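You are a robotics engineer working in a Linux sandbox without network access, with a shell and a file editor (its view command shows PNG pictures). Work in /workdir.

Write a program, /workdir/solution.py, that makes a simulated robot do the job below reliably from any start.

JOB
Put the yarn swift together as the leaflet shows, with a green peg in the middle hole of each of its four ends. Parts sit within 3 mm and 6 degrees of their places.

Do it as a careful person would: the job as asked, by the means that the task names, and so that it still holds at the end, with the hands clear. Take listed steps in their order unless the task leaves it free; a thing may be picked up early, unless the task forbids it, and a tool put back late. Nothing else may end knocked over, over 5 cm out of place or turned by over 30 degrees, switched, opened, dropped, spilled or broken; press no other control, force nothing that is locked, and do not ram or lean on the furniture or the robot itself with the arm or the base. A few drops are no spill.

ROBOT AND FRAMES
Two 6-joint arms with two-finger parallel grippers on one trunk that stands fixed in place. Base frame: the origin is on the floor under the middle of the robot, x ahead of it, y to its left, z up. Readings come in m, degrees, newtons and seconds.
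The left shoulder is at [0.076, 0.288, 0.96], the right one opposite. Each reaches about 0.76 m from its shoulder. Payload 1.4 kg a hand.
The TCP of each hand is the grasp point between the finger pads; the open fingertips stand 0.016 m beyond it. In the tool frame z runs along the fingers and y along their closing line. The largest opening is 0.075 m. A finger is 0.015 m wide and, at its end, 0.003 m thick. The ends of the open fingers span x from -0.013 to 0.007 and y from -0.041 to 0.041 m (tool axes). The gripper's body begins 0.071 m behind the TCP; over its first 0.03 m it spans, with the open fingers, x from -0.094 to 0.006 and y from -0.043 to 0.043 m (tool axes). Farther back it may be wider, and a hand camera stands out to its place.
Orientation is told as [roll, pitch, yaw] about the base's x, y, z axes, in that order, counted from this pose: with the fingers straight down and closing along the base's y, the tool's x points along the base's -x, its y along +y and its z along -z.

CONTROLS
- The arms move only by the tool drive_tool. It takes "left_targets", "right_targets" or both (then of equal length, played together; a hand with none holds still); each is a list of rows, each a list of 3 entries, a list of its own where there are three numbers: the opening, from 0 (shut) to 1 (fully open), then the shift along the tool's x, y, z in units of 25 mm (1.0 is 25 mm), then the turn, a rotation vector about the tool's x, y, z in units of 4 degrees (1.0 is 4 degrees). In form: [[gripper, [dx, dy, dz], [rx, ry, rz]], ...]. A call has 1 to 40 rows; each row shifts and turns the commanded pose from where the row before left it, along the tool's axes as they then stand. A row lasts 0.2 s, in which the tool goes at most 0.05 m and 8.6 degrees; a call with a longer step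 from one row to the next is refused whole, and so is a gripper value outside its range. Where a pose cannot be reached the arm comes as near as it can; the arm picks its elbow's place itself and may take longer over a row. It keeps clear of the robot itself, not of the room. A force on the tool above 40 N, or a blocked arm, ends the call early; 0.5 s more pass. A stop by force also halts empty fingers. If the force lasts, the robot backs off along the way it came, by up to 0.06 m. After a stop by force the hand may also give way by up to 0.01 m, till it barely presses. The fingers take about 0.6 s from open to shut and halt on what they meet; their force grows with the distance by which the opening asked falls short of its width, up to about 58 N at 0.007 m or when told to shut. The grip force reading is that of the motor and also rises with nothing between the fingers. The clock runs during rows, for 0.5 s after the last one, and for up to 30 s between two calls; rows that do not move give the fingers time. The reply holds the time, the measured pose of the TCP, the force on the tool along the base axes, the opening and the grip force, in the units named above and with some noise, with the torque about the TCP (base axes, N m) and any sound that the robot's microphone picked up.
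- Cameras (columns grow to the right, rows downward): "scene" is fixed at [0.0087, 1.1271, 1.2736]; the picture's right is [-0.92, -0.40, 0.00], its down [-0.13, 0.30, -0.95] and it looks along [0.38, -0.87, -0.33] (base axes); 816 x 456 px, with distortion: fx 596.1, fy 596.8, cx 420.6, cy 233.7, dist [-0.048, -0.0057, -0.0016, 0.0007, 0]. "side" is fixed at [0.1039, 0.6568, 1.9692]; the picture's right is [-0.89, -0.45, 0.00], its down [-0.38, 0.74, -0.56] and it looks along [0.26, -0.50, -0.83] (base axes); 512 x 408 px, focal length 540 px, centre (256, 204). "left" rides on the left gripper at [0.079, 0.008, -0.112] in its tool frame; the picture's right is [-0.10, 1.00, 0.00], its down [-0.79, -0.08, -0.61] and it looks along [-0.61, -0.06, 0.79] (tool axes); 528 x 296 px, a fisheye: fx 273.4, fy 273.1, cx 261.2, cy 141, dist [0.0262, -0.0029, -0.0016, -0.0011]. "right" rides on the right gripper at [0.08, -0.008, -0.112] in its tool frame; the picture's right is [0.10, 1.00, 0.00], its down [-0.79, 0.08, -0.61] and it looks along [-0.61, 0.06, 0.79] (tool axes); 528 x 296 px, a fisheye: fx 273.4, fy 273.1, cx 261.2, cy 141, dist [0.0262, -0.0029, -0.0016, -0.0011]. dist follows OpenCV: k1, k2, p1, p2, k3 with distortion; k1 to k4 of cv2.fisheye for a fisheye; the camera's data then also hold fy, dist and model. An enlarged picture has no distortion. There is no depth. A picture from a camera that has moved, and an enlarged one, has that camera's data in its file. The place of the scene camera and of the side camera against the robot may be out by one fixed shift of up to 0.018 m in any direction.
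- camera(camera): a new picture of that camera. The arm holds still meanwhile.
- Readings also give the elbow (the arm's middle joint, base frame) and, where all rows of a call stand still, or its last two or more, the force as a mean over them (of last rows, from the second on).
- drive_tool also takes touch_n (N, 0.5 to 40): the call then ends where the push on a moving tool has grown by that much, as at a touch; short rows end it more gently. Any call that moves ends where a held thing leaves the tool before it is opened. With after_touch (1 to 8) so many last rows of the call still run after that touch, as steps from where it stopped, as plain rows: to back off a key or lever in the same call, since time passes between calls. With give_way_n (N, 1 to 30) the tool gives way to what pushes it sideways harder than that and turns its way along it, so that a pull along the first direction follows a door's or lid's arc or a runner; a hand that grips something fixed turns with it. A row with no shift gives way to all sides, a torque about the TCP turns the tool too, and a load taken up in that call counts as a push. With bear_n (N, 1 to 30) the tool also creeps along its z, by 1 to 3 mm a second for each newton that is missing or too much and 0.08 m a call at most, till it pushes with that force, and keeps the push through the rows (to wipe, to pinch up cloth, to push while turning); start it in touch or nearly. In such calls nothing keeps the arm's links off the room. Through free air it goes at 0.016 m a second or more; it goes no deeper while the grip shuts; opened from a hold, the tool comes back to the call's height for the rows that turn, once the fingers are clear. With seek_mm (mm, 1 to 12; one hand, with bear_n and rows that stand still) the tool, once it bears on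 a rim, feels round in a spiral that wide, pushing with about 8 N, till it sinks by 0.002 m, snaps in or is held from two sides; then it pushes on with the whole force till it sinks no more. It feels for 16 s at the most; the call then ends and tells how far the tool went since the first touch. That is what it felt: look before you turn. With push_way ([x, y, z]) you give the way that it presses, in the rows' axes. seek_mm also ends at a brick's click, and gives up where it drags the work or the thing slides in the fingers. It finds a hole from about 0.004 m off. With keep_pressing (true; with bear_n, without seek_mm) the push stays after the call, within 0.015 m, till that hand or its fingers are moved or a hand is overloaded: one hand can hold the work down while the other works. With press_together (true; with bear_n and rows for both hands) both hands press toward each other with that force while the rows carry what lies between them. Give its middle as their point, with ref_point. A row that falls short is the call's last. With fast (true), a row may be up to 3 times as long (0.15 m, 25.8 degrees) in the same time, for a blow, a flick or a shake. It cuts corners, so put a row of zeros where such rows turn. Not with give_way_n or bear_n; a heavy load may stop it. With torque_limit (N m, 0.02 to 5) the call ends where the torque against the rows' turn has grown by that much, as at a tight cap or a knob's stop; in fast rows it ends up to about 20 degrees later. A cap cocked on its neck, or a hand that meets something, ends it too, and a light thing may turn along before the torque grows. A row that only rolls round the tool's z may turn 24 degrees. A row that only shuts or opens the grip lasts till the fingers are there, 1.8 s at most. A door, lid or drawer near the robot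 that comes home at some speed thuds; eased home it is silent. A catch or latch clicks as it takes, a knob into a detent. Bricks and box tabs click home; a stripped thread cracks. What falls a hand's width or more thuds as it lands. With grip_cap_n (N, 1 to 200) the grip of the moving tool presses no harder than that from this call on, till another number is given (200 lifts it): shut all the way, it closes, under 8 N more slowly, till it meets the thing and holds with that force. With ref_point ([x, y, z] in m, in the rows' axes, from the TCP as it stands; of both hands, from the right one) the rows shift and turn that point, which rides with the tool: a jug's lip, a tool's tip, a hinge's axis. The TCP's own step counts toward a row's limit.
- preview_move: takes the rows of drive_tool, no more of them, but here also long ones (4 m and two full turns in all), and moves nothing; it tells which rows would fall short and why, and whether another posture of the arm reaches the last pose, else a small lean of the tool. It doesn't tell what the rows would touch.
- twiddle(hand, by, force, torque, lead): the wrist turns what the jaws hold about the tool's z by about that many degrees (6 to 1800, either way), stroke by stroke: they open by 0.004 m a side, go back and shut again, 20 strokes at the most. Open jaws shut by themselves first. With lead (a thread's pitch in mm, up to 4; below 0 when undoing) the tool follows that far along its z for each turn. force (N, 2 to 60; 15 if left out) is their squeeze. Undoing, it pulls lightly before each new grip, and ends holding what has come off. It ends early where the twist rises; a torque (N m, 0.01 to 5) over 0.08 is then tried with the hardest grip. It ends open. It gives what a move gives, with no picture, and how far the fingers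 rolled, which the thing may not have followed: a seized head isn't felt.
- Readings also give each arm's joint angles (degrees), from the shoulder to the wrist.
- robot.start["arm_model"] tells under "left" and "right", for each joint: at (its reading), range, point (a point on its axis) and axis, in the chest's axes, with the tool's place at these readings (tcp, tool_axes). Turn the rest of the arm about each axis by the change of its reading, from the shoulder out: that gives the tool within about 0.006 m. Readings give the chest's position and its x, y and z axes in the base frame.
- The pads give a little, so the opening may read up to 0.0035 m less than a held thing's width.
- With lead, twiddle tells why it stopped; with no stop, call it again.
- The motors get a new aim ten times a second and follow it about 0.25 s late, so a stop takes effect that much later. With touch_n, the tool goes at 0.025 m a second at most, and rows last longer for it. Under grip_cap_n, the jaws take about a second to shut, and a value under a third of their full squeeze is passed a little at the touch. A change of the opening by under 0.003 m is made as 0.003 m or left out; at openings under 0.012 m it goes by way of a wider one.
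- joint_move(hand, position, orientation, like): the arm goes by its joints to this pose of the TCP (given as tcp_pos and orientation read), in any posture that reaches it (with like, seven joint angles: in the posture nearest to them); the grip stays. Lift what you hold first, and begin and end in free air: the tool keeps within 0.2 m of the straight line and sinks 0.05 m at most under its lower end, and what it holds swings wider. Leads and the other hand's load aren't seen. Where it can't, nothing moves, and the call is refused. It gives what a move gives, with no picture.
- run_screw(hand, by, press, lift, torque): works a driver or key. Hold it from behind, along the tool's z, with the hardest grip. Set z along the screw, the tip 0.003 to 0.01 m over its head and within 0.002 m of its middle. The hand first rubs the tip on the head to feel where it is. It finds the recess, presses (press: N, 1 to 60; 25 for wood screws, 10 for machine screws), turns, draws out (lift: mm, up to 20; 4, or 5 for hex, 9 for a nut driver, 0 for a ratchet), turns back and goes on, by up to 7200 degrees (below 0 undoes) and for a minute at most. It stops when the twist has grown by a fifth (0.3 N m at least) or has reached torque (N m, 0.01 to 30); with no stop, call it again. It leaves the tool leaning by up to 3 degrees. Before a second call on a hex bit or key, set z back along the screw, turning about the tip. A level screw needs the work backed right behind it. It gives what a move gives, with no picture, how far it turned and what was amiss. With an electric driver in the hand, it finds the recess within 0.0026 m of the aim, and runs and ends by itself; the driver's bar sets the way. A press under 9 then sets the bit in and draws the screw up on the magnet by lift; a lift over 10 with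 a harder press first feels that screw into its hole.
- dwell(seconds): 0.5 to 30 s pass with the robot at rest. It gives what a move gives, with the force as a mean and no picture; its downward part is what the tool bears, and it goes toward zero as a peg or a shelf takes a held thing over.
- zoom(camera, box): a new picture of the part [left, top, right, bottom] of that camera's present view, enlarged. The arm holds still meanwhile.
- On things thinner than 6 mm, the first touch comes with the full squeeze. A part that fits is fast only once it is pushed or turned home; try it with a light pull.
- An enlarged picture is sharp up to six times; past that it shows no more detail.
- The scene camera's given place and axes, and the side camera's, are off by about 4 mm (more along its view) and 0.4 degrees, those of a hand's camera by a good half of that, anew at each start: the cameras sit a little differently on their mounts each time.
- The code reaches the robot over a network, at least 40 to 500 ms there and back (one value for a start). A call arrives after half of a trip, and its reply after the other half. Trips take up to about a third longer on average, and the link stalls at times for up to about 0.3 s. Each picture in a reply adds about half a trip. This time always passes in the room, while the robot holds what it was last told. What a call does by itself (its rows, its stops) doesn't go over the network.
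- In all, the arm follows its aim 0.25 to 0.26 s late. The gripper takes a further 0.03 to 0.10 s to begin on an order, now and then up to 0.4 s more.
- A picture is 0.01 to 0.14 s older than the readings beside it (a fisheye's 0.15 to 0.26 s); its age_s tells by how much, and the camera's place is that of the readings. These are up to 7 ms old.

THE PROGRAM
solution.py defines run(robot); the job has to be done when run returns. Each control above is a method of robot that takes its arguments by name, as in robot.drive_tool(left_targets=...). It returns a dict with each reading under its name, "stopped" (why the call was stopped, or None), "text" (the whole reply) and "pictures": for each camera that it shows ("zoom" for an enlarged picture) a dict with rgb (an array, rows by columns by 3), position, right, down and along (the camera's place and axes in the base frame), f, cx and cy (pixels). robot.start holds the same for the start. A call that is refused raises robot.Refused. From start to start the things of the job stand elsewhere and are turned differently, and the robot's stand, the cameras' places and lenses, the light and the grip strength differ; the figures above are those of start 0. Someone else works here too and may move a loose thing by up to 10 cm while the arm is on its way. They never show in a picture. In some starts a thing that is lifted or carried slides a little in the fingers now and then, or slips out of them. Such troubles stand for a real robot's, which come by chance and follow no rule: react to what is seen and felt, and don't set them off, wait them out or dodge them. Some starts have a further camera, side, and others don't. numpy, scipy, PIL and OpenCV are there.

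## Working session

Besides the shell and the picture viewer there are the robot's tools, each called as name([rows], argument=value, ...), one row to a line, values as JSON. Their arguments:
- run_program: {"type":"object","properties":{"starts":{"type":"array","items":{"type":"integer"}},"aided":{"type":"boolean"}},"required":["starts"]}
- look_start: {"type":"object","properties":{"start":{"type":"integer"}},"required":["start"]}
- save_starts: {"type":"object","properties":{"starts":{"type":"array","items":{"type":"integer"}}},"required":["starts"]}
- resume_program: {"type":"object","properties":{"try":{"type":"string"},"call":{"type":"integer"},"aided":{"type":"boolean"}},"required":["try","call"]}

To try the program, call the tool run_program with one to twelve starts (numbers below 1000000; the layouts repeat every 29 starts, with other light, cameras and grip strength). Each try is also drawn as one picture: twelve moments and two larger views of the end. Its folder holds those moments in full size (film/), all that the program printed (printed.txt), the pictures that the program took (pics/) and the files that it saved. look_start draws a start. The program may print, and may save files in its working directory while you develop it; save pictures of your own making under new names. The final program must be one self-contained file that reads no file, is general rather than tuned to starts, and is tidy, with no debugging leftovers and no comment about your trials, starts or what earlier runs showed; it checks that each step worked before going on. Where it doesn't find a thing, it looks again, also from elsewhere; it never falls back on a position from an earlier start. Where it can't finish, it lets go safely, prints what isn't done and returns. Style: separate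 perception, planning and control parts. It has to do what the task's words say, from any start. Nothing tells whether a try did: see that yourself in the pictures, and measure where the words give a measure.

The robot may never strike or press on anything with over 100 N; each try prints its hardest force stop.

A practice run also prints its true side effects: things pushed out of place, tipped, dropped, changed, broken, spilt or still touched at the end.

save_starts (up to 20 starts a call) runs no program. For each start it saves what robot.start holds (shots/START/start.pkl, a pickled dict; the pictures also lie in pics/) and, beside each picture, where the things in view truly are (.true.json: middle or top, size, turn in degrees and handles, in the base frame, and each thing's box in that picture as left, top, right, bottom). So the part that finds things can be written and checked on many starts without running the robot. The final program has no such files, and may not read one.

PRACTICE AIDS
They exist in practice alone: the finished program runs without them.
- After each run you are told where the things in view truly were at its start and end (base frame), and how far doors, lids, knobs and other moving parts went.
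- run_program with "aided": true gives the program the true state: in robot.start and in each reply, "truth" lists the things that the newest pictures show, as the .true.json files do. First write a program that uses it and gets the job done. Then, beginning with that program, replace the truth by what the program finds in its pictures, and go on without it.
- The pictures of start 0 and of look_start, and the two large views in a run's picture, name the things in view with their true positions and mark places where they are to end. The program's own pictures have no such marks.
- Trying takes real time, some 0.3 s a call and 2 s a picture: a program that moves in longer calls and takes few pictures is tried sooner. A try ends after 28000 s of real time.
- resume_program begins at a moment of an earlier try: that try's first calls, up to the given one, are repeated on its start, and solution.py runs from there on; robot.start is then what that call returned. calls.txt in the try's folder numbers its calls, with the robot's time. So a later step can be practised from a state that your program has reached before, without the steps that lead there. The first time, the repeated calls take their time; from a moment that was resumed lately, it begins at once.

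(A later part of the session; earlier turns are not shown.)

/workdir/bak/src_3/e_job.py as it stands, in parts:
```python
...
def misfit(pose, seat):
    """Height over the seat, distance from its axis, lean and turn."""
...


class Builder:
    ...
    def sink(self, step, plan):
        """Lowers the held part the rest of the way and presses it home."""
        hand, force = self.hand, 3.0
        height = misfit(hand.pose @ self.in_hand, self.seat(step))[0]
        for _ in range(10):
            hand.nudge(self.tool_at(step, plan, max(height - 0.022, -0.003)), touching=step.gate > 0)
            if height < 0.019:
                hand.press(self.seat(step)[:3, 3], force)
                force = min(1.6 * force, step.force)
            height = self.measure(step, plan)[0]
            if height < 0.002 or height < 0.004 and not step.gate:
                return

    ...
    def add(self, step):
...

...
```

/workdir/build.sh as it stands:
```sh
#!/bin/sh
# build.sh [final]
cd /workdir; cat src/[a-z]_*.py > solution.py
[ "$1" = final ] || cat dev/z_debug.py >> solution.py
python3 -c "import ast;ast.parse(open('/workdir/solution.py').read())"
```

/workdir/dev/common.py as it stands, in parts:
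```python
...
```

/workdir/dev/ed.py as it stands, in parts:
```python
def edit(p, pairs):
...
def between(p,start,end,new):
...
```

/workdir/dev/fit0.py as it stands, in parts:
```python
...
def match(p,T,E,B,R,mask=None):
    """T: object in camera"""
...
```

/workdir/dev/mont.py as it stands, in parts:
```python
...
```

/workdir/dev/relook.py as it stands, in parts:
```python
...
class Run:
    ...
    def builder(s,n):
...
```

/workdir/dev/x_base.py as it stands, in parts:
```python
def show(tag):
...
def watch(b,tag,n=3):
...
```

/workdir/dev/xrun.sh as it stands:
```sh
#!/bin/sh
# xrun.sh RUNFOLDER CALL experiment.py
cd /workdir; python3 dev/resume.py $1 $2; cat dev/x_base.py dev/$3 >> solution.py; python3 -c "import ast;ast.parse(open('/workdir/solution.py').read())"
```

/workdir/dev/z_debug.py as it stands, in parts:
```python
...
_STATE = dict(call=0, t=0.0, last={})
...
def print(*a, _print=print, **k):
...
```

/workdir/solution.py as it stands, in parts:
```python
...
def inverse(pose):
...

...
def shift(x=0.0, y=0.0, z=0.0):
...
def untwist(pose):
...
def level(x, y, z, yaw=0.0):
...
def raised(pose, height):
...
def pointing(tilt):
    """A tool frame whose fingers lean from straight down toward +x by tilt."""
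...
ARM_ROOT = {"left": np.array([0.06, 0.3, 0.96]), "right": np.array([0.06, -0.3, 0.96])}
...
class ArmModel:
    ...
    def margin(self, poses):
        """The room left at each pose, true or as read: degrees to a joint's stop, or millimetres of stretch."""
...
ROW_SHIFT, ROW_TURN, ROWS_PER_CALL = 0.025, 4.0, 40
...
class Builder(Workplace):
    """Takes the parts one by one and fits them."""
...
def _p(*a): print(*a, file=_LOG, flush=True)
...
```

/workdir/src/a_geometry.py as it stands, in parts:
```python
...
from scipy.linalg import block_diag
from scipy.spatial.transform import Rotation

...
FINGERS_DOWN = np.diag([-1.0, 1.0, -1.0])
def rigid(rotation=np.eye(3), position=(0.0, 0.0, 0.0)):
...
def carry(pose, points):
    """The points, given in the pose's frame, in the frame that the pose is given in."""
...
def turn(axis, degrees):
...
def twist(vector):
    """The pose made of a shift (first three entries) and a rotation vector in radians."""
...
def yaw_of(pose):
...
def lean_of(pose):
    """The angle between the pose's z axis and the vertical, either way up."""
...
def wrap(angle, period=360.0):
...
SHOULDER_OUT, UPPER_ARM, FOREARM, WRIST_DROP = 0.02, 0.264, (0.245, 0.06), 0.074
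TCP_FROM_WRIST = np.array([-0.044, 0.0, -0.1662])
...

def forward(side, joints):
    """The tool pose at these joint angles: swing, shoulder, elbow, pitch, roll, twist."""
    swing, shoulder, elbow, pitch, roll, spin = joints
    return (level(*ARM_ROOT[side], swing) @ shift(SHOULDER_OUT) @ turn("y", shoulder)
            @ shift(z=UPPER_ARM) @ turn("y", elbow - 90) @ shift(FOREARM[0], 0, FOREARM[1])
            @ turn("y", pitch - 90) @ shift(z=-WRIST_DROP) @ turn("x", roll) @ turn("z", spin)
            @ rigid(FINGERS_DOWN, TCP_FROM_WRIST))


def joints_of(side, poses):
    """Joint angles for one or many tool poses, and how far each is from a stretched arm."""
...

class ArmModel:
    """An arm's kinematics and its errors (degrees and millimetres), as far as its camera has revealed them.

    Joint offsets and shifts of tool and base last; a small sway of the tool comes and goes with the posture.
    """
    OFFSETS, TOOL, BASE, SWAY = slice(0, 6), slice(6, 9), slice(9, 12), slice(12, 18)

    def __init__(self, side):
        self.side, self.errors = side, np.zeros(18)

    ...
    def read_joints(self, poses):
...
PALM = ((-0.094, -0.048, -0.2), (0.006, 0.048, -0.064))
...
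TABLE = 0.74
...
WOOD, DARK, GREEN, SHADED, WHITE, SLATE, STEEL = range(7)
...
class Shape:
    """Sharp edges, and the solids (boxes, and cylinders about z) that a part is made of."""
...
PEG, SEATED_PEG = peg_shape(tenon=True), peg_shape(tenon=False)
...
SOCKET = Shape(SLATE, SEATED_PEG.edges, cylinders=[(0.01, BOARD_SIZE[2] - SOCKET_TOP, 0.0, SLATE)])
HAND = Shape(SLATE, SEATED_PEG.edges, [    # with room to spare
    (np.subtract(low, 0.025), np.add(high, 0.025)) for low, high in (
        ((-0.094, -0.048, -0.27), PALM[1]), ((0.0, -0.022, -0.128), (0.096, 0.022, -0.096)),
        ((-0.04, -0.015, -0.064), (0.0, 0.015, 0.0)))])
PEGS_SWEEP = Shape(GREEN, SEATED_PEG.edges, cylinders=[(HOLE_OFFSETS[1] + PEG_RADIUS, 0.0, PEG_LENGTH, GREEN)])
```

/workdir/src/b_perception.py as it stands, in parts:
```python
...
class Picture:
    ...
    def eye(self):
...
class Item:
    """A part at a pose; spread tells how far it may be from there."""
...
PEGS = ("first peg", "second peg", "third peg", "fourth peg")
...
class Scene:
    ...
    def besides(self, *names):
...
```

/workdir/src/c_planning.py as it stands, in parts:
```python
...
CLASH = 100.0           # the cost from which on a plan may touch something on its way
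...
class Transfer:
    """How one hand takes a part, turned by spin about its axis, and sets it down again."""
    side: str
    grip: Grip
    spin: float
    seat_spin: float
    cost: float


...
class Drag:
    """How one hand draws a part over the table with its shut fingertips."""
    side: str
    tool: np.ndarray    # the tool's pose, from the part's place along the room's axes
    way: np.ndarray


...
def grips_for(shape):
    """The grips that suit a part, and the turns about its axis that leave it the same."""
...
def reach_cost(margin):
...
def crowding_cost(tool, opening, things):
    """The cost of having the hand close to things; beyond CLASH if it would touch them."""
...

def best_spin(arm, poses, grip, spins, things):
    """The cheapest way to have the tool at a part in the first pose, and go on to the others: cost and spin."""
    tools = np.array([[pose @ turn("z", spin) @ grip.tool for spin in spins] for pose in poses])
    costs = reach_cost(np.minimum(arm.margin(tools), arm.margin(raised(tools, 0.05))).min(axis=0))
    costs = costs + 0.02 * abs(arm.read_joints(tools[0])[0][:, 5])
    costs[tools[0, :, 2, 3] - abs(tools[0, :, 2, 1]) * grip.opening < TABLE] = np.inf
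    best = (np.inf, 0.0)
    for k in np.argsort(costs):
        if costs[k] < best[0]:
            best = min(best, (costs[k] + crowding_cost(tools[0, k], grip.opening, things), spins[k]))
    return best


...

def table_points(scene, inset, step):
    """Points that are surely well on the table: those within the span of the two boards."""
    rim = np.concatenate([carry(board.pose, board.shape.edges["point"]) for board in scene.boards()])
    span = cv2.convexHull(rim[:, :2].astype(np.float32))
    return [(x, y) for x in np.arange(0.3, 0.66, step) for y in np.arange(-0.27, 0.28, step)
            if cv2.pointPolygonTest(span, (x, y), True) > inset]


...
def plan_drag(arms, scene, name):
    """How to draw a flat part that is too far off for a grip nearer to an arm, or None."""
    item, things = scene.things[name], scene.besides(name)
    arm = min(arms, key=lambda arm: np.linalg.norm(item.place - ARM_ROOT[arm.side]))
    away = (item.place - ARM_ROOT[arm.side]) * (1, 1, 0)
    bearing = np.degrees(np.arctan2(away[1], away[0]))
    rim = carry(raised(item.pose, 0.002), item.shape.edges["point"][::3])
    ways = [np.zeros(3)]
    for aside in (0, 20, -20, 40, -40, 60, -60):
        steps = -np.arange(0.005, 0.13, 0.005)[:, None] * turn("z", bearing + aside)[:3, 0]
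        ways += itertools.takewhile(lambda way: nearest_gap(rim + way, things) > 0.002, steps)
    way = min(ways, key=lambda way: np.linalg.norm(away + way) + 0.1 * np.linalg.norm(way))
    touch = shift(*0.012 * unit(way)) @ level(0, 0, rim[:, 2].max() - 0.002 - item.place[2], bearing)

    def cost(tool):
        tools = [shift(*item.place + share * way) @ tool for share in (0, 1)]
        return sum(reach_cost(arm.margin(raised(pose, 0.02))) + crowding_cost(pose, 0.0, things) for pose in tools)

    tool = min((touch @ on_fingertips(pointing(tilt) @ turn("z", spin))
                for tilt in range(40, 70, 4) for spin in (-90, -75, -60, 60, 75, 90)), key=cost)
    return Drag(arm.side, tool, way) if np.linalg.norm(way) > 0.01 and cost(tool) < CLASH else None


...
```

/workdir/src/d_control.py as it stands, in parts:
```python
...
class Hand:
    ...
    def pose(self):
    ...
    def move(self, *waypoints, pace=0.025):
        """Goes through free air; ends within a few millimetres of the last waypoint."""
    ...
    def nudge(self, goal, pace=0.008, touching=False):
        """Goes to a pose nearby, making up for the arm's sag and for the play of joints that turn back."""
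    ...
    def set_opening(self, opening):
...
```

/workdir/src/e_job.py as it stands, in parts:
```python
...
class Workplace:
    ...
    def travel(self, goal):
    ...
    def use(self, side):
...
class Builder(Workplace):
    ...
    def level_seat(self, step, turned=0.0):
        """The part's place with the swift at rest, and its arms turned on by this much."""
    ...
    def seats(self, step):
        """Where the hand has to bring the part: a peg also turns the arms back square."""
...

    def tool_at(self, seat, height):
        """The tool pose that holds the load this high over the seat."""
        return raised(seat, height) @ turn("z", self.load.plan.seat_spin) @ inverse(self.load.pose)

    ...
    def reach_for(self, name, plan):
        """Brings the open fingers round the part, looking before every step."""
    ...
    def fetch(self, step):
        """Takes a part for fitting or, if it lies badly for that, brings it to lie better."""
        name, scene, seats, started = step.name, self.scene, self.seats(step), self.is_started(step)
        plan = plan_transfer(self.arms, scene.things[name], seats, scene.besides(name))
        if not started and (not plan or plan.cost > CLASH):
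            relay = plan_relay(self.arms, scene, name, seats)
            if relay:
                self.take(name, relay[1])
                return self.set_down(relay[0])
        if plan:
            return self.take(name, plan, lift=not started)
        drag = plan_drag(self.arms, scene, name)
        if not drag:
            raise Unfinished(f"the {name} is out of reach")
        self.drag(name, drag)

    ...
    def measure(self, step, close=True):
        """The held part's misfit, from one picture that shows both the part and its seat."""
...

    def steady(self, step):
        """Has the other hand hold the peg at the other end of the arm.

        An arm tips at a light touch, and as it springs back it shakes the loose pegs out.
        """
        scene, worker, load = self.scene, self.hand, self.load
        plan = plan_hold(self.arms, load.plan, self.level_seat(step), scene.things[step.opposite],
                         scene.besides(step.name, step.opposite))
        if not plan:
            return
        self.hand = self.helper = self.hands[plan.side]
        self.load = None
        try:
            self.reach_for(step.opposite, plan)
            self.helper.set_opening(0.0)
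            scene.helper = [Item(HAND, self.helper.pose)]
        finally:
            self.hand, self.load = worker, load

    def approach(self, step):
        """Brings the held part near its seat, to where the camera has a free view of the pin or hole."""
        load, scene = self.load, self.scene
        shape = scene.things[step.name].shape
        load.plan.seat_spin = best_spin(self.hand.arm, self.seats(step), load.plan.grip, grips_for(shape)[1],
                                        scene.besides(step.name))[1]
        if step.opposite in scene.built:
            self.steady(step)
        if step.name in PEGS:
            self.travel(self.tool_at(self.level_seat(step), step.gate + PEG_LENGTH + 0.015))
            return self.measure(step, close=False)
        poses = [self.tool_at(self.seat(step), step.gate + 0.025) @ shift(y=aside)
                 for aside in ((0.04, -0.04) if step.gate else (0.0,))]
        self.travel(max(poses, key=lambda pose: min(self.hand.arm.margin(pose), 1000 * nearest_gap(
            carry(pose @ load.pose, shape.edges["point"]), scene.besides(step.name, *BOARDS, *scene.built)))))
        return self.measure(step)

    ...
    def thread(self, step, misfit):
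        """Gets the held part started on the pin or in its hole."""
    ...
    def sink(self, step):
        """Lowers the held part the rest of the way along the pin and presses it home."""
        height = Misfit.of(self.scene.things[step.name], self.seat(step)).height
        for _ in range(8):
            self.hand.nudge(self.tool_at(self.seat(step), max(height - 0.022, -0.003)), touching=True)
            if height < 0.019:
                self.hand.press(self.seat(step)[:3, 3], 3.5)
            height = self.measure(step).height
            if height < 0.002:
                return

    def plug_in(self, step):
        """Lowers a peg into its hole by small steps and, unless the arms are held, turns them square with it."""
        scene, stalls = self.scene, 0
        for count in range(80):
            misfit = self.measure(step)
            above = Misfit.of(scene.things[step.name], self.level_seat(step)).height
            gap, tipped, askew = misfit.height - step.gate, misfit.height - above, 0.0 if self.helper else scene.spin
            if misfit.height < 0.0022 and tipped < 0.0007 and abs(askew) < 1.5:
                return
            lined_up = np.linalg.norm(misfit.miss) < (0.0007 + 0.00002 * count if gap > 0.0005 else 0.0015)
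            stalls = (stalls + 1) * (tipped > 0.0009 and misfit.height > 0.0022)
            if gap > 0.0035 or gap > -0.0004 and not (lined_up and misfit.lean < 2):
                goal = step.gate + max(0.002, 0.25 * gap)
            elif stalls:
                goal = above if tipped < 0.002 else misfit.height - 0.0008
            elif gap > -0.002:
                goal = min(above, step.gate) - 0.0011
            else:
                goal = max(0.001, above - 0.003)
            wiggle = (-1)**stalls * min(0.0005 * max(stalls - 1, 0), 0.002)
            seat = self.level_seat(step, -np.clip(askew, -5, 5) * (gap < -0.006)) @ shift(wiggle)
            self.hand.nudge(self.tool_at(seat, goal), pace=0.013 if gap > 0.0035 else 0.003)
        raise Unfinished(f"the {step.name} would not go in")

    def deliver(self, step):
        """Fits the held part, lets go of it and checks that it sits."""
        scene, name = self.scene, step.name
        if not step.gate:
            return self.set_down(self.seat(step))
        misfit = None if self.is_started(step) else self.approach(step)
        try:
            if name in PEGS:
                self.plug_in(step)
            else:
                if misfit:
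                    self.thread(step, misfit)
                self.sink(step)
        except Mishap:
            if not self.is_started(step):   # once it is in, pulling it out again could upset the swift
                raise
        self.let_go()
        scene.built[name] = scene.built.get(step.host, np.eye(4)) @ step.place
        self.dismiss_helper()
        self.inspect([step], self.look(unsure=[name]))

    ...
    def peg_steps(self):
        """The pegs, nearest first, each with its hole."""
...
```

```bash
cd /workdir/dev && cat > x5.py <<'EOF'
def experiment(b):
    rng=np.random.default_rng(1); robot=b.hands['left'].robot; out=[]
    def pose_at(side,p):
        for _ in range(200):
            away=p-ARM_ROOT[side]; T=level(*p,np.degrees(np.arctan2(away[1],away[0]))+rng.uniform(-70,70))@pointing(rng.uniform(10,42))
            if b.hands[side].arm.margin(T)>12: return T
    def rows(poses):
        st=[untwist(inverse(a)@c) for a,c in zip(poses,poses[1:])]
        return [[0.2,(s[:3]/ROW_SHIFT).tolist(),(np.degrees(s[3:])/ROW_TURN).tolist()] for s in st]
    while len(out)<260:
        c=np.array([rng.uniform(0.36,0.52),rng.uniform(-0.06,0.06),0.85]); a=rng.uniform(-100,100); d=0.105*np.array([-np.sin(np.radians(a)),np.cos(np.radians(a)),0])
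        L,R=pose_at('left',c+d),pose_at('right',c-d)
        if L is None or R is None: continue
        R=raised(R,rng.uniform(-0.05,0.14))
        Rs=[shift(y=-0.16+0.009*k)@R for k in range(36)]
        Rs=[p for p in itertools.takewhile(lambda p:b.hands['right'].arm.margin(p)>4,Rs)]
        if len(Rs)<20: continue
        pl=[b.hands['left'].aim,shift(0,0.15,0.05)@L,L]+[L]*len(Rs); pr=[b.hands['right'].aim,shift(0,-0.1,0.03)@Rs[0],Rs[0]]+Rs
        try: r=robot.preview_move(left_targets=rows(pl),right_targets=rows(pr)); t=r['text']
        except robot.Refused as e: t='REF '+str(e)
        out.append((pl,pr,t))
        if len(out)<4: _p(t, list(r))
    _pickle.dump(out,open('prev.pkl','wb'))
Builder.build=experiment
Builder.withdraw=lambda self: None
EOF
cd /workdir; ./build.sh; cat dev/x5.py >> solution.py
```

```text
(no output)
```

run_program(starts=[0], aided=true)

```text
start 0: the program ran to its end; ended at 46 s after 260 calls; force stops 0; side effects: none; picture: runs/038_start0/film.png
truly, at the start (base frame, m): swift base middle [0.494, -0.008, 0.77], turned -12.0 degrees; dark cross foot middle [0.486, 0.196, 0.763], turned -14.0 degrees; bearing disc middle [0.653, -0.287, 0.752], turned -36.0 degrees; swift arm middle [0.505, 0.273, 0.763], turned -14.0 degrees; swift arm middle [0.524, 0.351, 0.763], turned -14.0 degrees; green yarn peg middle [0.411, -0.324, 0.798], turned -84.0 degrees; green yarn peg middle [0.421, -0.423, 0.798], turned -84.0 degrees; green yarn peg middle [0.51, -0.313, 0.798], turned -84.0 degrees; green yarn peg middle [0.521, -0.412, 0.798], turned -84.0 degrees; closet door middle [0.377, -0.766, 1.056], slid to 0.88 (shut 0.0, open 0.88); swift bar board middle [0.505, 0.273, 0.747], turned -104.0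 degrees; swift peg board middle [0.516, -0.373, 0.752], turned -84.0 degrees
truly, at the end (base frame, m): swift base middle [0.494, -0.008, 0.77], turned -12.0 degrees; dark cross foot middle [0.486, 0.196, 0.763], turned -14.0 degrees; bearing disc middle [0.653, -0.287, 0.752], turned -36.0 degrees; swift arm middle [0.505, 0.273, 0.763], turned -14.0 degrees; swift arm middle [0.524, 0.351, 0.763], turned -14.0 degrees; green yarn peg middle [0.411, -0.324, 0.798], turned -84.0 degrees; green yarn peg middle [0.421, -0.423, 0.798], turned -84.0 degrees; green yarn peg middle [0.51, -0.313, 0.798], turned -84.0 degrees; green yarn peg middle [0.521, -0.412, 0.798], turned -84.0 degrees; closet door middle [0.377, -0.766, 1.056], slid to 0.88 (shut 0.0, open 0.88); swift bar board middle [0.505, 0.273, 0.747], turned -104.0 degrees; swift peg board middle [0.516, -0.373, 0.752], turned -84.0 degrees
truly, parts that move: closet door slides from 0 (shut) to 880 (open) mm: 880 at the start, 880 to 880 on the way, 880 at the end
The yarn swift is together.
```

```bash
cd /workdir && f=$(ls -d runs/* | tail -1); echo $f; grep -v '!!' $f/trace.txt | cut -c1-900 | head -20; ls $f
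```

```text
runs/038_start0
every row is in reach ['stopped', 'text', 'every row is in reach', 'truth', 'pictures']
right hand would fall short: row 28, 29, 30, 31, 32, 33, 34, 35, 36, 37, 38 (row 28: the arm would meet the other arm; short by 0.003 m and 0.0 degrees; no clear posture reaches the last pose from here) ['stopped', 'text', 'right hand would fall short', 'truth', 'pictures']
right hand would fall short: row 1, 2 (row 1: joint 4 at its end (1 is at the shoulder); short by 0.067 m and 23.0 degrees; no clear posture reaches the last pose from here; it does with the tool turned by [10.0, 9.0, 7.0] degrees about the base axes) ['stopped', 'text', 'right hand would fall short', 'truth', 'pictures']
SAID The yarn swift is together.
END real 79s cpu 3s calls 260
calls.txt
film
film.png
pics
prev.pkl
printed.txt
rec.pkl
solution.py
trace.txt
```

```bash
cd /workdir/dev && cat > t55.py <<'EOF'
from common import *
import re
from scipy.optimize import least_squares
D=pickle.load(open('/workdir/runs/038_start0/prev.pkl','rb'))
B=[];FREE=[]
for pl,pr,t in D:
    m=re.match(r'right hand would fall short: row [\d, ]+\(row (\d+): the arm would meet the other arm; short by ([\d.]+) m',t)
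    if m and int(m[1])>4 and 'left' not in t:
        k=int(m[1]); B.append((pl[k],shift(y=-float(m[2]))@pr[k]))
    elif t.startswith('every'): FREE.append((pl[-1],pr[-1]))
print(len(B),len(FREE))
def spheres(side,pose,P):
    sw,sh,el,pi,ro,sp=joints_of(side,pose)[0]
    E=level(*ARM_ROOT[side],sw)@shift(SHOULDER_OUT)@turn('y',sh)@shift(z=UPPER_ARM)@turn('y',el-90)
    pitch=carry(E,(FOREARM[0],0,FOREARM[1])); 
    pts=np.r_[np.linspace(E[:3,3],pitch,6),carry(pose,[(-0.044,0,-0.2),(-0.044,0,-0.16),(-0.044,0,-0.11),(-0.044,0,-0.075),(-0.02,0,-0.02),(0.03,0,-0.115),(0.075,0,-0.112)])]
    return pts,np.r_[[P[0]]*5,P[1],P[2],P[2],P[3],P[3],P[4],P[5],P[5]]
def gap(L,R,P):
    (a,ra),(b,rb)=spheres('left',L,P),spheres('right',R,P)
    G=np.linalg.norm(a[:,None]-b,axis=2)-ra[:,None]-rb; return G.min(),np.unravel_index(G.argmin(),G.shape)
P=least_squares(lambda P:[gap(L,R,P)[0] for L,R in B],[0.045,0.045,0.045,0.06,0.03,0.03],loss='soft_l1',f_scale=0.005).x
print(P*1000); g=np.array([gap(L,R,P)[0] for L,R in B])*1000; print(np.percentile(g,[0,2,10,50,90,98,100]))
import collections
C=collections.defaultdict(list)
for (L,R),x in zip(B,g): C[tuple(sorted(map(int,gap(L,R,P)[1])))].append(x)
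for k,v in sorted(C.items()): print(k,len(v),np.round([min(v),np.median(v),max(v)]))
print(np.sort([gap(L,R,P)[0]*1000 for L,R in FREE]))
EOF
python3 t55.py
```

```text
173 81
[  61.69 -981.4    65.96   42.32   38.37   24.01]
[-52.53 -34.45 -15.57  -0.26  20.44  48.66  58.41]
(0, 6) 1 [26. 26. 26.]
(1, 6) 7 [-31. -14.  20.]
(1, 7) 2 [20. 34. 49.]
(2, 6) 11 [-53. -29.  -9.]
(2, 7) 13 [-12.   6.  24.]
(3, 6) 4 [-37.  -3.   1.]
(3, 7) 12 [-5.  1.  5.]
(3, 9) 5 [-7. -3.  2.]
(4, 6) 3 [ 6.  8. 13.]
(4, 7) 12 [-0.  6. 11.]
(4, 9) 6 [-16.   4.  15.]
(6, 6) 8 [-14.  -5.  14.]
(6, 7) 37 [-26.   2.  49.]
(6, 9) 5 [-17.   4.   9.]
(6, 10) 1 [15. 15. 15.]
(7, 7) 19 [-13.  -3.  17.]
(7, 9) 9 [-16.  26.  58.]
(7, 10) 2 [29. 41. 52.]
(7, 12) 3 [16. 20. 22.]
(9, 9) 1 [-15. -15. -15.]
(9, 10) 6 [-15.  -2.  23.]
(9, 12) 3 [-42. -13.  -8.]
(10, 10) 1 [-15. -15. -15.]
(10, 12) 2 [-7.  1.  8.]
[-40.03 -37.98 -30.79 -29.85 -26.84 -26.23 -24.24 -21.79 -18.18 -17.84 -13.77 -11.64 -10.93  -6.41  -6.29  -6.09  -5.18  -3.83  -2.49  -2.37  -2.05  -0.99  -0.25  -0.21
   2.26   2.31   2.4    3.15   4.57   5.02   5.35   6.56   8.26   9.8   10.18  10.75  12.34  13.27  16.48  17.51  20.66  23.29  23.62  24.5   25.39  25.57  25.83  25.92
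  26.05  26.26  27.45  28.26  32.53  33.3   41.83  41.96  43.55  45.64  45.84  48.1   48.17  48.82  48.92  49.67  50.7   50.94  51.47  52.25  54.32  55.52  58.32  59.49
  59.79  62.13  63.15  63.42  63.51  74.57  81.96  82.89  97.83]
```

```bash
cd /workdir/dev && cat > t56.py <<'EOF'
exec(open('t55.py').read().split('def spheres')[0])
def frames(side,pose):
    sw,sh,el,pi,ro,sp=joints_of(side,pose)[0]
    E=level(*ARM_ROOT[side],sw)@shift(SHOULDER_OUT)@turn('y',sh)@shift(z=UPPER_ARM)@turn('y',el-90)
    P=E@shift(FOREARM[0],0,FOREARM[1])@turn('y',pi-90)
    return np.array([E,P,pose])
S=B+FREE; nb=len(B)
FL=np.array([frames('left',L) for L,R in S]); FR=np.array([frames('right',R) for L,R in S])
# link, x, z, r
INIT=np.array([(0,0,0,.045),(0,.06,.05,.04),(0,.12,.06,.035),(0,.18,.06,.035),(0,.245,.06,.045),(1,0,-.04,.04),(1,0.0,-0.074,.04),(2,-.044,-.15,.04),(2,-.044,-.08,.06),(2,-.02,-.02,.03),(2,.075,-.112,.03)])
link=INIT[:,0].astype(int)
def gaps(P,soft=0):
    P=P.reshape(-1,3); c=np.c_[P[:,0],0*P[:,0],P[:,1],np.ones(len(P))]
    a=np.einsum('nkij,kj->nki',FL[:,link],c)[...,:3]; b=np.einsum('nkij,kj->nki',FR[:,link],c)[...,:3]
    G=(np.linalg.norm(a[:,:,None]-b[:,None],axis=3)-P[:,2][:,None]-P[:,2]).reshape(len(a),-1)
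    return G.min(1) if not soft else -soft*np.log(np.exp(-G/soft).sum(1))
rng=np.random.default_rng(0); best=None
for t in range(12):
    P=INIT[:,1:].ravel()+rng.normal(0,0.015,INIT[:,1:].size)*(t>0)
    for soft in (0.01,0.003,0):
        def res(P):
            g=gaps(P,soft); return np.r_[g[:nb],np.minimum(g[nb:],0),0.05*(P-INIT[:,1:].ravel())]
        r=least_squares(res,P,loss='soft_l1',f_scale=0.01); P=r.x
    if best is None or r.cost<best[0]: best=r.cost,P
P=best[1]; print(np.c_[link,P.reshape(-1,3)*1000].round(0)); g=gaps(P)*1000
print(np.percentile(g[:nb],[0,2,10,50,90,98,100]),np.sort(g[nb:])[:8])
EOF
python3 t56.py
```

```text
173 81
[[   0.   -1.  -34.   35.]
 [   0.    5.   72.   88.]
 [   0.  156.   72.   35.]
 [   0.  249.   71.   44.]
 [   0.  272.   23.   33.]
 [   1.   73.  -62.   36.]
 [   1.   75. -182.   14.]
 [   2.  -13. -116.   24.]
 [   2.  -35.  -31.   28.]
 [   2.   23.    6.   45.]
 [   2.   75. -142.   10.]]
[-10.88  -9.31  -5.24   0.3    6.78  16.36  27.55] [-16.74 -14.26  -8.37  -6.69  -5.69  -5.28  -2.31  -1.65]
```

```bash
cd /workdir/dev && cat > t57.py <<'EOF'
exec(open('t56.py').read().split('# link')[0])
def test(M):
    M=np.array(M,float); link=M[:,0].astype(int); P=M[:,1:]/1000
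    c=np.c_[P[:,0],0*P[:,0],P[:,1],np.ones(len(P))]
    a=np.einsum('nkij,kj->nki',FL[:,link],c)[...,:3]; b=np.einsum('nkij,kj->nki',FR[:,link],c)[...,:3]
    G=(np.linalg.norm(a[:,:,None]-b[:,None],axis=3)-P[:,2][:,None]-P[:,2])*1000; g=G.reshape(len(a),-1).min(1)
    print(np.percentile(g[:nb],[0,2,10,50,90,98,100]))
    for k in np.argsort(-g[:nb])[:6]: print('  ',round(g[k]),np.unravel_index(G[k].argmin(),G[k].shape))
test([(0,0,40,80),(0,80,60,50),(0,160,65,42),(0,245,60,52),(1,0,-60,40),(1,73,-65,42),(2,-44,-140,40),(2,-44,-70,45),(2,0,-10,45),(2,75,-115,25)])
test([(0,0,60,88),(0,90,65,50),(0,165,68,42),(0,250,60,52),(1,0,-60,40),(1,73,-65,42),(2,-30,-120,42),(2,-44,-60,42),(2,10,-5,45),(2,75,-115,25)])
EOF
python3 t57.py
```

```text
173 81
[-46.04 -23.4  -20.47 -10.75  15.49  27.43  31.82]
   32 (np.int64(9), np.int64(8))
   29 (np.int64(5), np.int64(7))
   28 (np.int64(3), np.int64(7))
   28 (np.int64(2), np.int64(7))
   27 (np.int64(3), np.int64(5))
   27 (np.int64(3), np.int64(7))
[-39.66 -24.37 -20.8  -11.25  15.9   28.82  32.1 ]
   32 (np.int64(5), np.int64(7))
   31 (np.int64(2), np.int64(7))
   31 (np.int64(2), np.int64(7))
   29 (np.int64(9), np.int64(8))
   29 (np.int64(3), np.int64(5))
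   28 (np.int64(3), np.int64(7))
```

```bash
cd /workdir/dev && cat > t57.py <<'EOF'
exec(open('t56.py').read().split('# link')[0])
def G_of(link,P):
    c=np.c_[P[:,:3],np.ones(len(P))]
    a=np.einsum('nkij,kj->nki',FL[:,link],c)[...,:3]; b=np.einsum('nkij,kj->nki',FR[:,link],c)[...,:3]
    return (np.linalg.norm(a[:,:,None]-b[:,None],axis=3)-P[:,3][:,None]-P[:,3])
def test(M):
    M=np.array(M,float); G=G_of(M[:,0].astype(int),M[:,1:]/1000)*1000; g=G.reshape(len(G),-1).min(1)
    print(np.percentile(g[:nb],[0,2,10,50,90,98,100]))
    for k in np.argsort(-g[:nb])[:8]: print('  ',round(g[k]),[int(x) for x in np.unravel_index(G[k].argmin(),G[k].shape)],end='')
    print()
for x,y,z,r in ((-44,40,-85,45),(-70,40,-85,35),(-20,40,-85,35),(-44,0,-85,75),(-80,0,-85,45),(0,0,-85,45),(-44,60,-85,30)):
  print(x,y,z,r)
  test([(0,0,0,60,88),(0,90,0,65,50),(0,165,0,68,42),(0,250,0,60,52),(1,0,0,-60,40),(1,73,0,-65,42),(2,-44,0,-140,40),(2,x,y,z,r),(2,x,-y,z,r),(2,-5,0,-15,45),(2,75,0,-115,25)])
EOF
python3 t57.py
```

```text
173 81
-44 40 -85 45
[-65.06 -50.94 -33.5  -13.85   2.64  14.2   18.92]
   19 [3, 7]   15 [2, 8]   15 [3, 8]   14 [3, 8]   14 [2, 8]   14 [3, 7]   10 [1, 5]   9 [5, 7]
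-70 40 -85 35
[-55.26 -42.7  -25.71 -13.01  -1.7    3.49  10.49]
   10 [3, 7]   6 [3, 8]   4 [3, 8]   4 [3, 8]   3 [5, 7]   3 [3, 7]   2 [3, 7]   2 [3, 7]
-20 40 -85 35
[-37.09 -27.64 -21.36 -11.45  12.88  32.52  48.16]
   48 [3, 7]   46 [3, 8]   38 [2, 5]   33 [1, 5]   33 [5, 7]   30 [5, 6]   28 [1, 5]   27 [8, 9]
-44 0 -85 75
[-75.6  -68.33 -42.89 -15.88  -1.54   1.05   6.87]
   7 [3, 7]   6 [3, 7]   3 [4, 7]   1 [5, 7]   1 [3, 7]   1 [5, 7]   1 [1, 3]   1 [2, 7]
-80 0 -85 45
[-56.79 -39.26 -23.64 -12.09   0.01  11.5   27.97]
   28 [5, 6]   15 [3, 7]   14 [3, 7]   12 [5, 7]   10 [5, 7]   8 [5, 7]   7 [5, 7]   7 [7, 9]
0 0 -85 45
[-28.83 -23.39 -20.01 -10.75  24.36  43.62  49.67]
   50 [3, 9]   47 [3, 9]   44 [5, 5]   44 [5, 6]   44 [6, 5]   42 [5, 5]   41 [6, 9]   38 [2, 5]
-44 60 -85 30
[-49.93 -35.54 -23.1  -12.85   4.58  21.16  29.21]
   29 [3, 8]   26 [2, 7]   23 [3, 8]   21 [3, 7]   21 [5, 7]   20 [3, 8]   17 [3, 8]   17 [9, 7]
```

```bash
cd /workdir && cp -r src bak/src_8 && cd dev && cat ed.py && cat > e1.py <<'EOF'
from ed import *
edit('a_geometry.py',[
('''def forward(side, joints):
    """The tool pose at these joint angles: swing, shoulder, elbow, pitch, roll, twist."""
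    swing, shoulder, elbow, pitch, roll, spin = joints
    return (level(*ARM_ROOT[side], swing) @ shift(SHOULDER_OUT) @ turn("y", shoulder)
            @ shift(z=UPPER_ARM) @ turn("y", elbow - 90) @ shift(FOREARM[0], 0, FOREARM[1])
            @ turn("y", pitch - 90) @ shift(z=-WRIST_DROP) @ turn("x", roll) @ turn("z", spin)
            @ rigid(FINGERS_DOWN, TCP_FROM_WRIST))
''','''def links(side, joints):
    """The poses of forearm, wrist and tool at these joint angles: swing, shoulder, elbow, pitch, roll, twist."""
    swing, shoulder, elbow, pitch, roll, spin = joints
    forearm = (level(*ARM_ROOT[side], swing) @ shift(SHOULDER_OUT) @ turn("y", shoulder)
               @ shift(z=UPPER_ARM) @ turn("y", elbow - 90))
    wrist = forearm @ shift(FOREARM[0], 0, FOREARM[1]) @ turn("y", pitch - 90) @ shift(z=-WRIST_DROP)
    return forearm, wrist, wrist @ turn("x", roll) @ turn("z", spin) @ rigid(FINGERS_DOWN, TCP_FROM_WRIST)


def forward(side, joints):
    return links(side, joints)[-1]
'''),
('''class ArmModel:
''','''# Balls that enclose the forearm, the wrist and the hand, in their frames: x, y, z and radius in millimetres.
ARM_BALLS = [[(0, 0, 60, 88), (90, 0, 65, 50), (165, 0, 68, 42), (250, 0, 60, 52)],
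             [(0, 0, 14, 40), (73, 0, 9, 42)],
             [(-44, 0, -140, 40), (-70, 40, -85, 35), (-70, -40, -85, 35), (-5, 0, -15, 45), (75, 0, -115, 25)]]


def arm_balls(side, poses):
    """Centres and radii of balls that enclose an arm with its tool at each of these poses."""
    return np.concatenate([np.c_[carry(link, balls[:, :3]), balls[:, 3]]
                           for joints in joints_of(side, poses)[0]
                           for link, balls in zip(links(side, joints), (np.array(part) / 1000 for part in ARM_BALLS))])


def balls_gap(first, second):
    return (cdist(first[:, :3], second[:, :3]) - first[:, 3:] - second[:, 3]).min()


class ArmModel:
'''),
('''from scipy.spatial.transform''','''from scipy.spatial.distance import cdist
from scipy.spatial.transform'''),
('''HAND = Shape(SLATE, SEATED_PEG.edges, [    # with room to spare
    (np.subtract(low, 0.025), np.add(high, 0.025)) for low, high in (
        ((-0.094, -0.048, -0.27), PALM[1]), ((0.0, -0.022, -0.128), (0.096, 0.022, -0.096)),
        ((-0.04, -0.015, -0.064), (0.0, 0.015, 0.0)))])
''','''HAND = Shape(SLATE, SEATED_PEG.edges, [np.array(box) for box in (
    PALM, ((0.0, -0.022, -0.128), (0.096, 0.022, -0.096)), ((-0.04, -0.02, -0.064), (0.006, 0.02, 0.016)))])
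'''),
])
between('c_planning.py','def best_spin(','def table_points(','''def spin_costs(arm, poses, grip, spins):
    """For each spin, what it costs the arm to have the tool at a part in all these poses; and the first tool pose."""
    tools = np.array([[pose @ turn("z", spin) @ grip.tool for spin in spins] for pose in poses])
    costs = reach_cost(np.minimum(arm.margin(tools), arm.margin(raised(tools, 0.05))).min(axis=0))
    costs = costs + 0.02 * abs(arm.read_joints(tools[0])[0][:, 5])
    costs[tools[0, :, 2, 3] - abs(tools[0, :, 2, 1]) * grip.opening < TABLE] = np.inf
    return costs, tools[0]


def best_spin(arm, poses, grip, spins, things):
    """The cheapest way to have the tool at a part in the first pose, and go on to the others: cost and spin."""
    costs, tools = spin_costs(arm, poses, grip, spins)
    best = (np.inf, 0.0)
    for k in np.argsort(costs):
        if costs[k] < best[0]:
            best = min(best, (costs[k] + crowding_cost(tools[k], grip.opening, things), spins[k]))
    return best


def ways_to_take(arms, item, things, fitting=True):
    """The beginnings of transfers: for each hand and grip, the easiest way to take the item."""
    grips, spins = grips_for(item.shape)
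    for arm, grip in itertools.product(arms, [grip for grip in grips if grip.fine or not fitting]):
        cost, spin = best_spin(arm, [item.pose], grip, spins, things)
        yield Transfer(arm, grip, spin, spin, cost + grip.cost)


def plan_transfer(arms, item, seats, things, fitting=True):
    """The easiest way for one hand to bring the item to the first seat and on to the others, or None."""
    best, limit = None, 2 * CLASH
    for take in ways_to_take(arms, item, things, fitting):
        if take.cost < limit:
            cost, spin = best_spin(take.arm, seats, take.grip, grips_for(item.shape)[1], things)
            if take.cost + cost < limit:
                best = replace(take, seat_spin=spin, cost=take.cost + cost)
                limit = best.cost
    return best


def stances(arm, seat, grip, things, heights):
    """The easy ways to have the tool at a seated peg: cost, spin, and the room the arm takes at these heights over it."""
    spins = grips_for(SEATED_PEG)[1]
    return [(cost + crowding_cost(tool, grip.opening, things), spin,
             arm_balls(arm.side, np.array([raised(tool, height) for height in heights])))
            for spin, cost, tool in zip(spins, *spin_costs(arm, [seat], grip, spins)) if cost < reach_cost(12)]


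def plan_steadied(arms, takes, seat, peg, things):
    """The easiest way to end one of these transfers at a seat while the other hand holds a seated peg.

    Returns the transfer, whose cost includes that of the hold, and the hold; or None.
    """
    best, limit = None, CLASH
    for worker, helper in itertools.permutations(arms):
        puts = [(replace(take, seat_spin=spin, cost=take.cost + cost), balls)
                for take in takes if take.arm is worker and take.cost < CLASH
                for cost, spin, balls in stances(worker, seat, take.grip, things, (0.0, 0.06, 0.12))]
        holds = [(Transfer(helper, grip, spin, spin, 0.5 * (cost + grip.cost)), balls)
                 for grip in grips_for(SEATED_PEG)[0] if puts
                 for cost, spin, balls in stances(helper, peg.pose, grip, things, (0.0, 0.09))]
        for (put, its_balls), (hold, other_balls) in itertools.product(puts, holds):
            if put.cost + hold.cost < limit:
                gap = balls_gap(its_balls, other_balls)
                cost = put.cost + hold.cost + 1000 * max(0.0, 0.04 - gap)
                if gap > 0.012 and cost < limit:
                    best, limit = (replace(put, cost=cost), hold), cost
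    return best


def plan_pegs(arms, scene, pegs, seats):
    """The order in which these pegs best go to the seats, of which the first and the last two share an arm.

    The first two pegs go into different arms, so that each can be held while its arm gets the other one.
    """
    @functools.cache
    def cost(seat, filled):
        peg, seated = scene.things[pegs[len(filled)]], {k: Item(SEATED_PEG, seats[k]) for k in filled}
        opposite = seated.pop(seat ^ 1, None)
        things = scene.besides(*pegs[:len(filled) + 1]) + list(seated.values())
        if opposite:
            plans = plan_steadied(arms, list(ways_to_take(arms, peg, things)), seats[seat], opposite, things)
            return plans[0].cost if plans else 3 * CLASH
        transfer = plan_transfer(arms, peg, [seats[seat]], things)
        return transfer.cost if transfer else 3 * CLASH

    return min((order for order in itertools.permutations(range(4)) if order[0] ^ 1 != order[1]),
               key=lambda order: sum(cost(seat, frozenset(order[:k])) for k, seat in enumerate(order)))


''')
edit('c_planning.py',[('''    """How one hand takes a part, turned by spin about its axis, and sets it down again."""
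    side: str
''','''    """How one hand takes a part, turned by spin about its axis, and sets it down again."""
    arm: ArmModel
'''),('''with its shut fingertips."""
    side: str
''','''with its shut fingertips."""
    arm: ArmModel
'''),('return Drag(arm.side, tool','return Drag(arm, tool')])
EOF
python3 e1.py; grep -n "plan.side\|\.side" ../src/e_job.py ../dev/z_debug.py
```

```text
def edit(p, pairs):
    p='/workdir/src/'+p; s=open(p).read()
    for a,b in pairs:
        assert s.count(a)==1,(p,s.count(a),a[:70])
        s=s.replace(a,b)
    open(p,'w').write(s)
def between(p,start,end,new):
    p='/workdir/src/'+p; s=open(p).read(); a=s.index(start); b=s.index(end,a) if end else len(s)
    open(p,'w').write(s[:a]+new+s[b:])
../src/e_job.py:37:            self.travel(rest_pose(self.hand.side))
../src/e_job.py:45:            helper.move(rest_pose(helper.side))
../src/e_job.py:201:        hand, grip, things = self.use(plan.side), plan.grip, self.scene.things
../src/e_job.py:276:        hand, things = self.use(plan.side), self.scene.things
../src/e_job.py:334:        self.hand = self.helper = self.hands[plan.side]
../dev/z_debug.py:65:    _p(f"  #{_STATE['call']} {self.hand.side[0]} {s}")
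../dev/z_debug.py:70:    _p(f"TAKE {name} #{_STATE['call']} t={_STATE['t']} {plan.side} tilt {lean_of(plan.grip.tool):.0f} x{plan.grip.tool[0,3]*1000:.0f} spins {plan.spin} {plan.seat_spin} cost {plan.cost:.0f} at {_f(self.scene.things[name].place, 3)}")
../dev/z_debug.py:82:_wrap(Hand, "nudge", after=lambda self, out, *a, **k: _p(f"     nudge err{_f((self.pose - a[0])[:3, 3] * 1000)} lag{_f(self.lag[:3] * 1000)} F{_f(_STATE['last'][self.side + '_force'], 0)} w{self.opening*1000:.1f}"))
```

```bash
cd /workdir/dev && cat > e2.py <<'EOF'
from ed import *
edit('e_job.py',[
('self.use(plan.side), plan.grip','self.use(plan.arm.side), plan.grip'),
('hand, things = self.use(plan.side)','hand, things = self.use(plan.arm.side)'),
('''        plan = plan_transfer(self.arms, scene.things[name], seats, scene.besides(name))
        if not started and''','''        plans = not started and self.steadied(step, list(ways_to_take(self.arms, scene.things[name], scene.besides(name))))
        plan = plans[0] if plans else plan_transfer(self.arms, scene.things[name], seats, scene.besides(name))
        if not started and'''),
('''    def tool_at(self, seat, height):''','''    def steadied(self, step, takes):
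        """The plans of both hands for a peg whose arm can be held by the peg at its other end, or None."""
        scene = self.scene
        if step.opposite not in scene.built:
            return None
        return plan_steadied(self.arms, takes, self.level_seat(step), scene.things[step.opposite],
                             scene.besides(step.name, step.opposite))

    def tool_at(self, seat, height):'''),
])
between('e_job.py','    def steady(','        if step.name in PEGS:\n            self.travel(self.tool_at(self.level','''    def steady(self, name, plan):
        """Has the other hand hold a seated peg.

        An arm tips at a light touch, and as it springs back it shakes the loose pegs out.
        """
        worker, load = self.hand, self.load
        self.hand = self.helper = self.hands[plan.arm.side]
        self.load = None
        try:
            self.reach_for(name, plan)
            self.helper.set_opening(0.0)
            self.scene.helper = [Item(HAND, self.helper.pose)]
        finally:
            self.hand, self.load = worker, load

    def approach(self, step):
        """Brings the held part near its seat, to where the camera has a free view of the pin or hole."""
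        load, scene = self.load, self.scene
        shape = scene.things[step.name].shape
        plans = self.steadied(step, [replace(load.plan, cost=0.0)])
        if plans:
            load.plan = plans[0]
            self.steady(step.opposite, plans[1])
        else:
            load.plan.seat_spin = best_spin(self.hand.arm, self.seats(step), load.plan.grip, grips_for(shape)[1],
                                            scene.besides(step.name))[1]
''')
EOF
python3 e2.py; sed -i 's/{plan.side}/{plan.arm.side}/' z_debug.py
cat > t52.py <<'EOF'
from relook import *
for f in sorted(glob.glob('/workdir/runs/035_start*')):
    R=Run(f)
    for n in sorted((k for k in R.looks if k<0),reverse=True):
        b,L=R.builder(n)
        if L['step'].name in PEGS: break
    sc=b.scene; sc.helper=[]; t=time.time(); steps=b.peg_steps(); t=time.time()-t
    out=[]
    for k,s in enumerate(steps):
        seat=b.level_seat(s); d=(seat-sc.swift)[:2,3]; o='%4.0f '%np.degrees(np.arctan2(d[1],d[0]))
        if k>1:
            plans=b.steadied(s,list(ways_to_take(b.arms,sc.things[s.name],sc.besides(s.name))))
            if plans:
                p,h=plans; T=sc.things[s.opposite].pose@turn('z',h.spin)@h.grip.tool; W=seat@turn('z',p.seat_spin)@p.grip.tool
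                gap=balls_gap(arm_balls(h.arm.side,np.array([T,raised(T,.09)])),arm_balls(p.arm.side,np.array([W,raised(W,.06),raised(W,.12)])))
                o+='%s%.0f d%.0f y%.0f m%.0f hold t%.0f d%.0f y%.0f m%.0f c%.0f gap%.0f'%(p.arm.side[0],lean_of(p.grip.tool),p.grip.depth*1000,wrap(yaw_of(W)-180),p.arm.margin(W),lean_of(h.grip.tool),h.grip.depth*1000,wrap(yaw_of(T)-180),h.arm.margin(T),p.cost,1000*gap)
            else: o+=' NOHOLD'
        else:
            p=plan_transfer(b.arms,sc.things[s.name],[seat],sc.besides(s.name)); o+='%s%.0f c%.0f'%(p.arm.side[0],lean_of(p.grip.tool),p.cost)
        out.append(o); sc.things[s.name]=Item(SEATED_PEG,seat); sc.built[s.name]=np.eye(4)
    print(f[-2:],np.round(sc.swift[:2,3],2),'%.0fs'%t,' |'.join(out))
EOF
python3 t52.py
```

```text
14 [0.45 0.06] 9s   -1 l35 c4 |  89 r42 c20 | -91 r20 d50 y29 m47 hold t20 d50 y-1 m56 c1 gap50 | 179 r35 d50 y74 m71 hold t42 d50 y-76 m50 c9 gap47
15 [ 0.4  -0.01] 8s  105 r20 c1 |  15 r28 c2 |-165 r20 d50 y45 m57 hold t28 d50 y-75 m43 c2 gap45 | -75 r20 d50 y30 m58 hold t20 d50 y-45 m61 c1 gap48
16 [0.35 0.01] 9s -180 r10 c0 |  90 r20 c1 | -90 r10 d50 y30 m49 hold t10 d50 y0 m48 c1 gap41 |   0 r20 d50 y30 m45 hold t35 d50 y-60 m38 c3 gap41
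17 [0.45 0.06] 9s  180 r20 c0 |  90 l35 c4 |  -0 r42 d50 y45 m40 hold t35 d50 y-30 m45 c13 gap44 | -90 r20 d50 y45 m50 hold t20 d50 y-15 m57 c1 gap41
30 [ 0.4  -0.02] 8s  104 r20 c0 |  14 r28 c2 | -76 r20 d50 y14 m59 hold t20 d50 y-46 m61 c1 gap58 |-166 r20 d50 y44 m54 hold t28 d50 y-76 m43 c2 gap45
32 [0.47 0.03] 7s -179 r20 c0 |  91 l42 c7 |   1 r42 d50 y46 m37 hold t35 d50 y-44 m54 c16 gap42 | -89 r20 d50 y31 m50 hold t20 d50 y1 m53 c1 gap50
33 [ 0.51 -0.04] 5s   90 r35 c5 |-180 r20 c0 |   0 r42 d50 y45 m35 hold t42 d50 y-45 m65 c19 gap42 | -90 r20 d50 y15 m49 hold t28 d50 y-30 m59 c1 gap49
34 [ 0.43 -0.06] 7s  105 r20 c0 |  15 r28 c2 |-165 r20 d50 y45 m55 hold t42 d50 y-60 m54 c4 gap48 | -75 r20 d50 y30 m56 hold t20 d50 y-30 m55 c1 gap41
36 [0.36 0.01] 9s  120 r20 c1 |  30 l35 c4 |-150 r20 d50 y45 m52 hold t20 d50 y-30 m52 c0 gap53 | -60 r20 d50 y30 m51 hold t20 d50 y-45 m48 c2 gap50
37 [0.38 0.01] 11s  123 r20 c1 |  33 r28 c2 | -57 r20 d50 y33 m55 hold t20 d50 y-42 m51 c1 gap49 |-147 r20 d50 y48 m53 hold t20 d50 y-27 m51 c2 gap52
40 [ 0.5  -0.03] 5s  105 r35 c4 |  15 r42 c11 | -75 r20 d50 y15 m45 hold t20 d50 y-30 m50 c1 gap52 |-165 r28 d50 y30 m64 hold t42 d50 y-45 m31 c20 gap50
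42 [0.45 0.01] 7s   90 r35 c4 |-180 r20 c0 |   0 r35 d50 y45 m44 hold t35 d50 y-45 m51 c8 gap42 | -90 r20 d50 y30 m54 hold t20 d50 y0 m53 c1 gap50
```

```bash
cd /workdir/dev && cat > e3.py <<'EOF'
from ed import *
edit('e_job.py',[
('''        """Lowers a peg into its hole by small steps and, unless the arms are held, turns them square with it."""''',
 '''        """Lowers a peg into an arm that is not held, by small steps, and turns the arms square with it."""'''),
('''gap, tipped, askew = misfit.height - step.gate, misfit.height - above, 0.0 if self.helper else scene.spin''',
 '''gap, tipped, askew = misfit.height - step.gate, misfit.height - above, scene.spin'''),
('''            if name in PEGS:
                self.plug_in(step)''','''            if name in PEGS and not self.helper:
                self.plug_in(step)'''),
('''        """Lowers the held part the rest of the way along the pin and presses it home."""''','''        """Lowers the held part the rest of the way and presses it home."""'''),
])
EOF
python3 e3.py; cat > x6.py <<'EOF'
def experiment(b):
    hand, scene = b.hand, b.scene
    step=[s for s in b.steps if s.name==b.load.name][0]; _STATE['step']=step
    for k in range(10):
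        b.thread(step,b.measure(step)); show('threaded'); b.sink(step); show('sunk'); watch(b,'  wait',1)
        hand.nudge(b.tool_at(b.level_seat(step),0.012),pace=0.004); b.measure(step); hand.nudge(b.tool_at(b.level_seat(step),0.03),pace=0.004); show('  out')
        hand.move(raised(hand.pose,0.07)@shift(0.005*np.cos(k),0.005*np.sin(k)))
Builder.build=experiment
EOF
./xrun.sh 036_start16 344 x6.py
```

```text
(no output)
```

resume_program(try="036_start16", call=344, aided=true)

```text
start 16: the program ran to its end; ended at 833 s after 230 calls; force stops 0; side effects: swift peg is still touched; swift peg is still touched; picture: runs/039_start16/film.png
truly, at the start (base frame, m): swift base middle [0.466, 0.01, 0.77], turned -158.0 degrees; dark cross foot middle [0.402, 0.288, 0.763], turned 5.0 degrees; bearing disc middle [0.549, -0.11, 0.746], turned 18.0 degrees; swift arm middle [0.503, 0.375, 0.762], turned -1.0 degrees; swift arm middle [0.389, 0.448, 0.763], turned 5.0 degrees; green yarn peg middle [0.305, -0.205, 0.798], turned -90.0 degrees; green yarn peg middle [0.305, -0.305, 0.798], turned -90.0 degrees; green yarn peg middle [0.405, -0.205, 0.798], turned -90.0 degrees; green yarn peg middle [0.405, -0.305, 0.798], turned -90.0 degrees; swift peg board middle [0.405, -0.265, 0.752], turned -90.0 degrees; swift bar board middle [0.396, 0.368, 0.747], turned -85.0 degrees; yarn swift leaflet middle [0.756, 0.045, 0.873], turned -98.0 degrees
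truly, at the end (base frame, m): swift base middle [0.345, 0.014, 0.77], turned 90.0 degrees; dark cross foot middle [0.345, 0.014, 0.749], turned 0.0 degrees; swift arm middle [0.345, 0.013, 0.779], turned -90.0 degrees; swift arm middle [0.345, 0.013, 0.779], turned 0.0 degrees; green yarn peg middle [0.24, 0.013, 0.822], turned -41.0 degrees; green yarn peg middle [0.345, -0.092, 0.822], turned -43.0 degrees; green yarn peg middle [0.344, 0.118, 0.822], turned -44.0 degrees; green yarn peg middle [0.449, 0.014, 0.924], turned -50.0 degrees; yarn swift leaflet middle [0.756, 0.045, 0.873], turned -98.0 degrees; swift peg board middle [0.404, -0.266, 0.752], turned -90.0 degrees; swift bar board middle [0.396, 0.368, 0.747], turned -85.0 degrees
The yarn swift is together.
```

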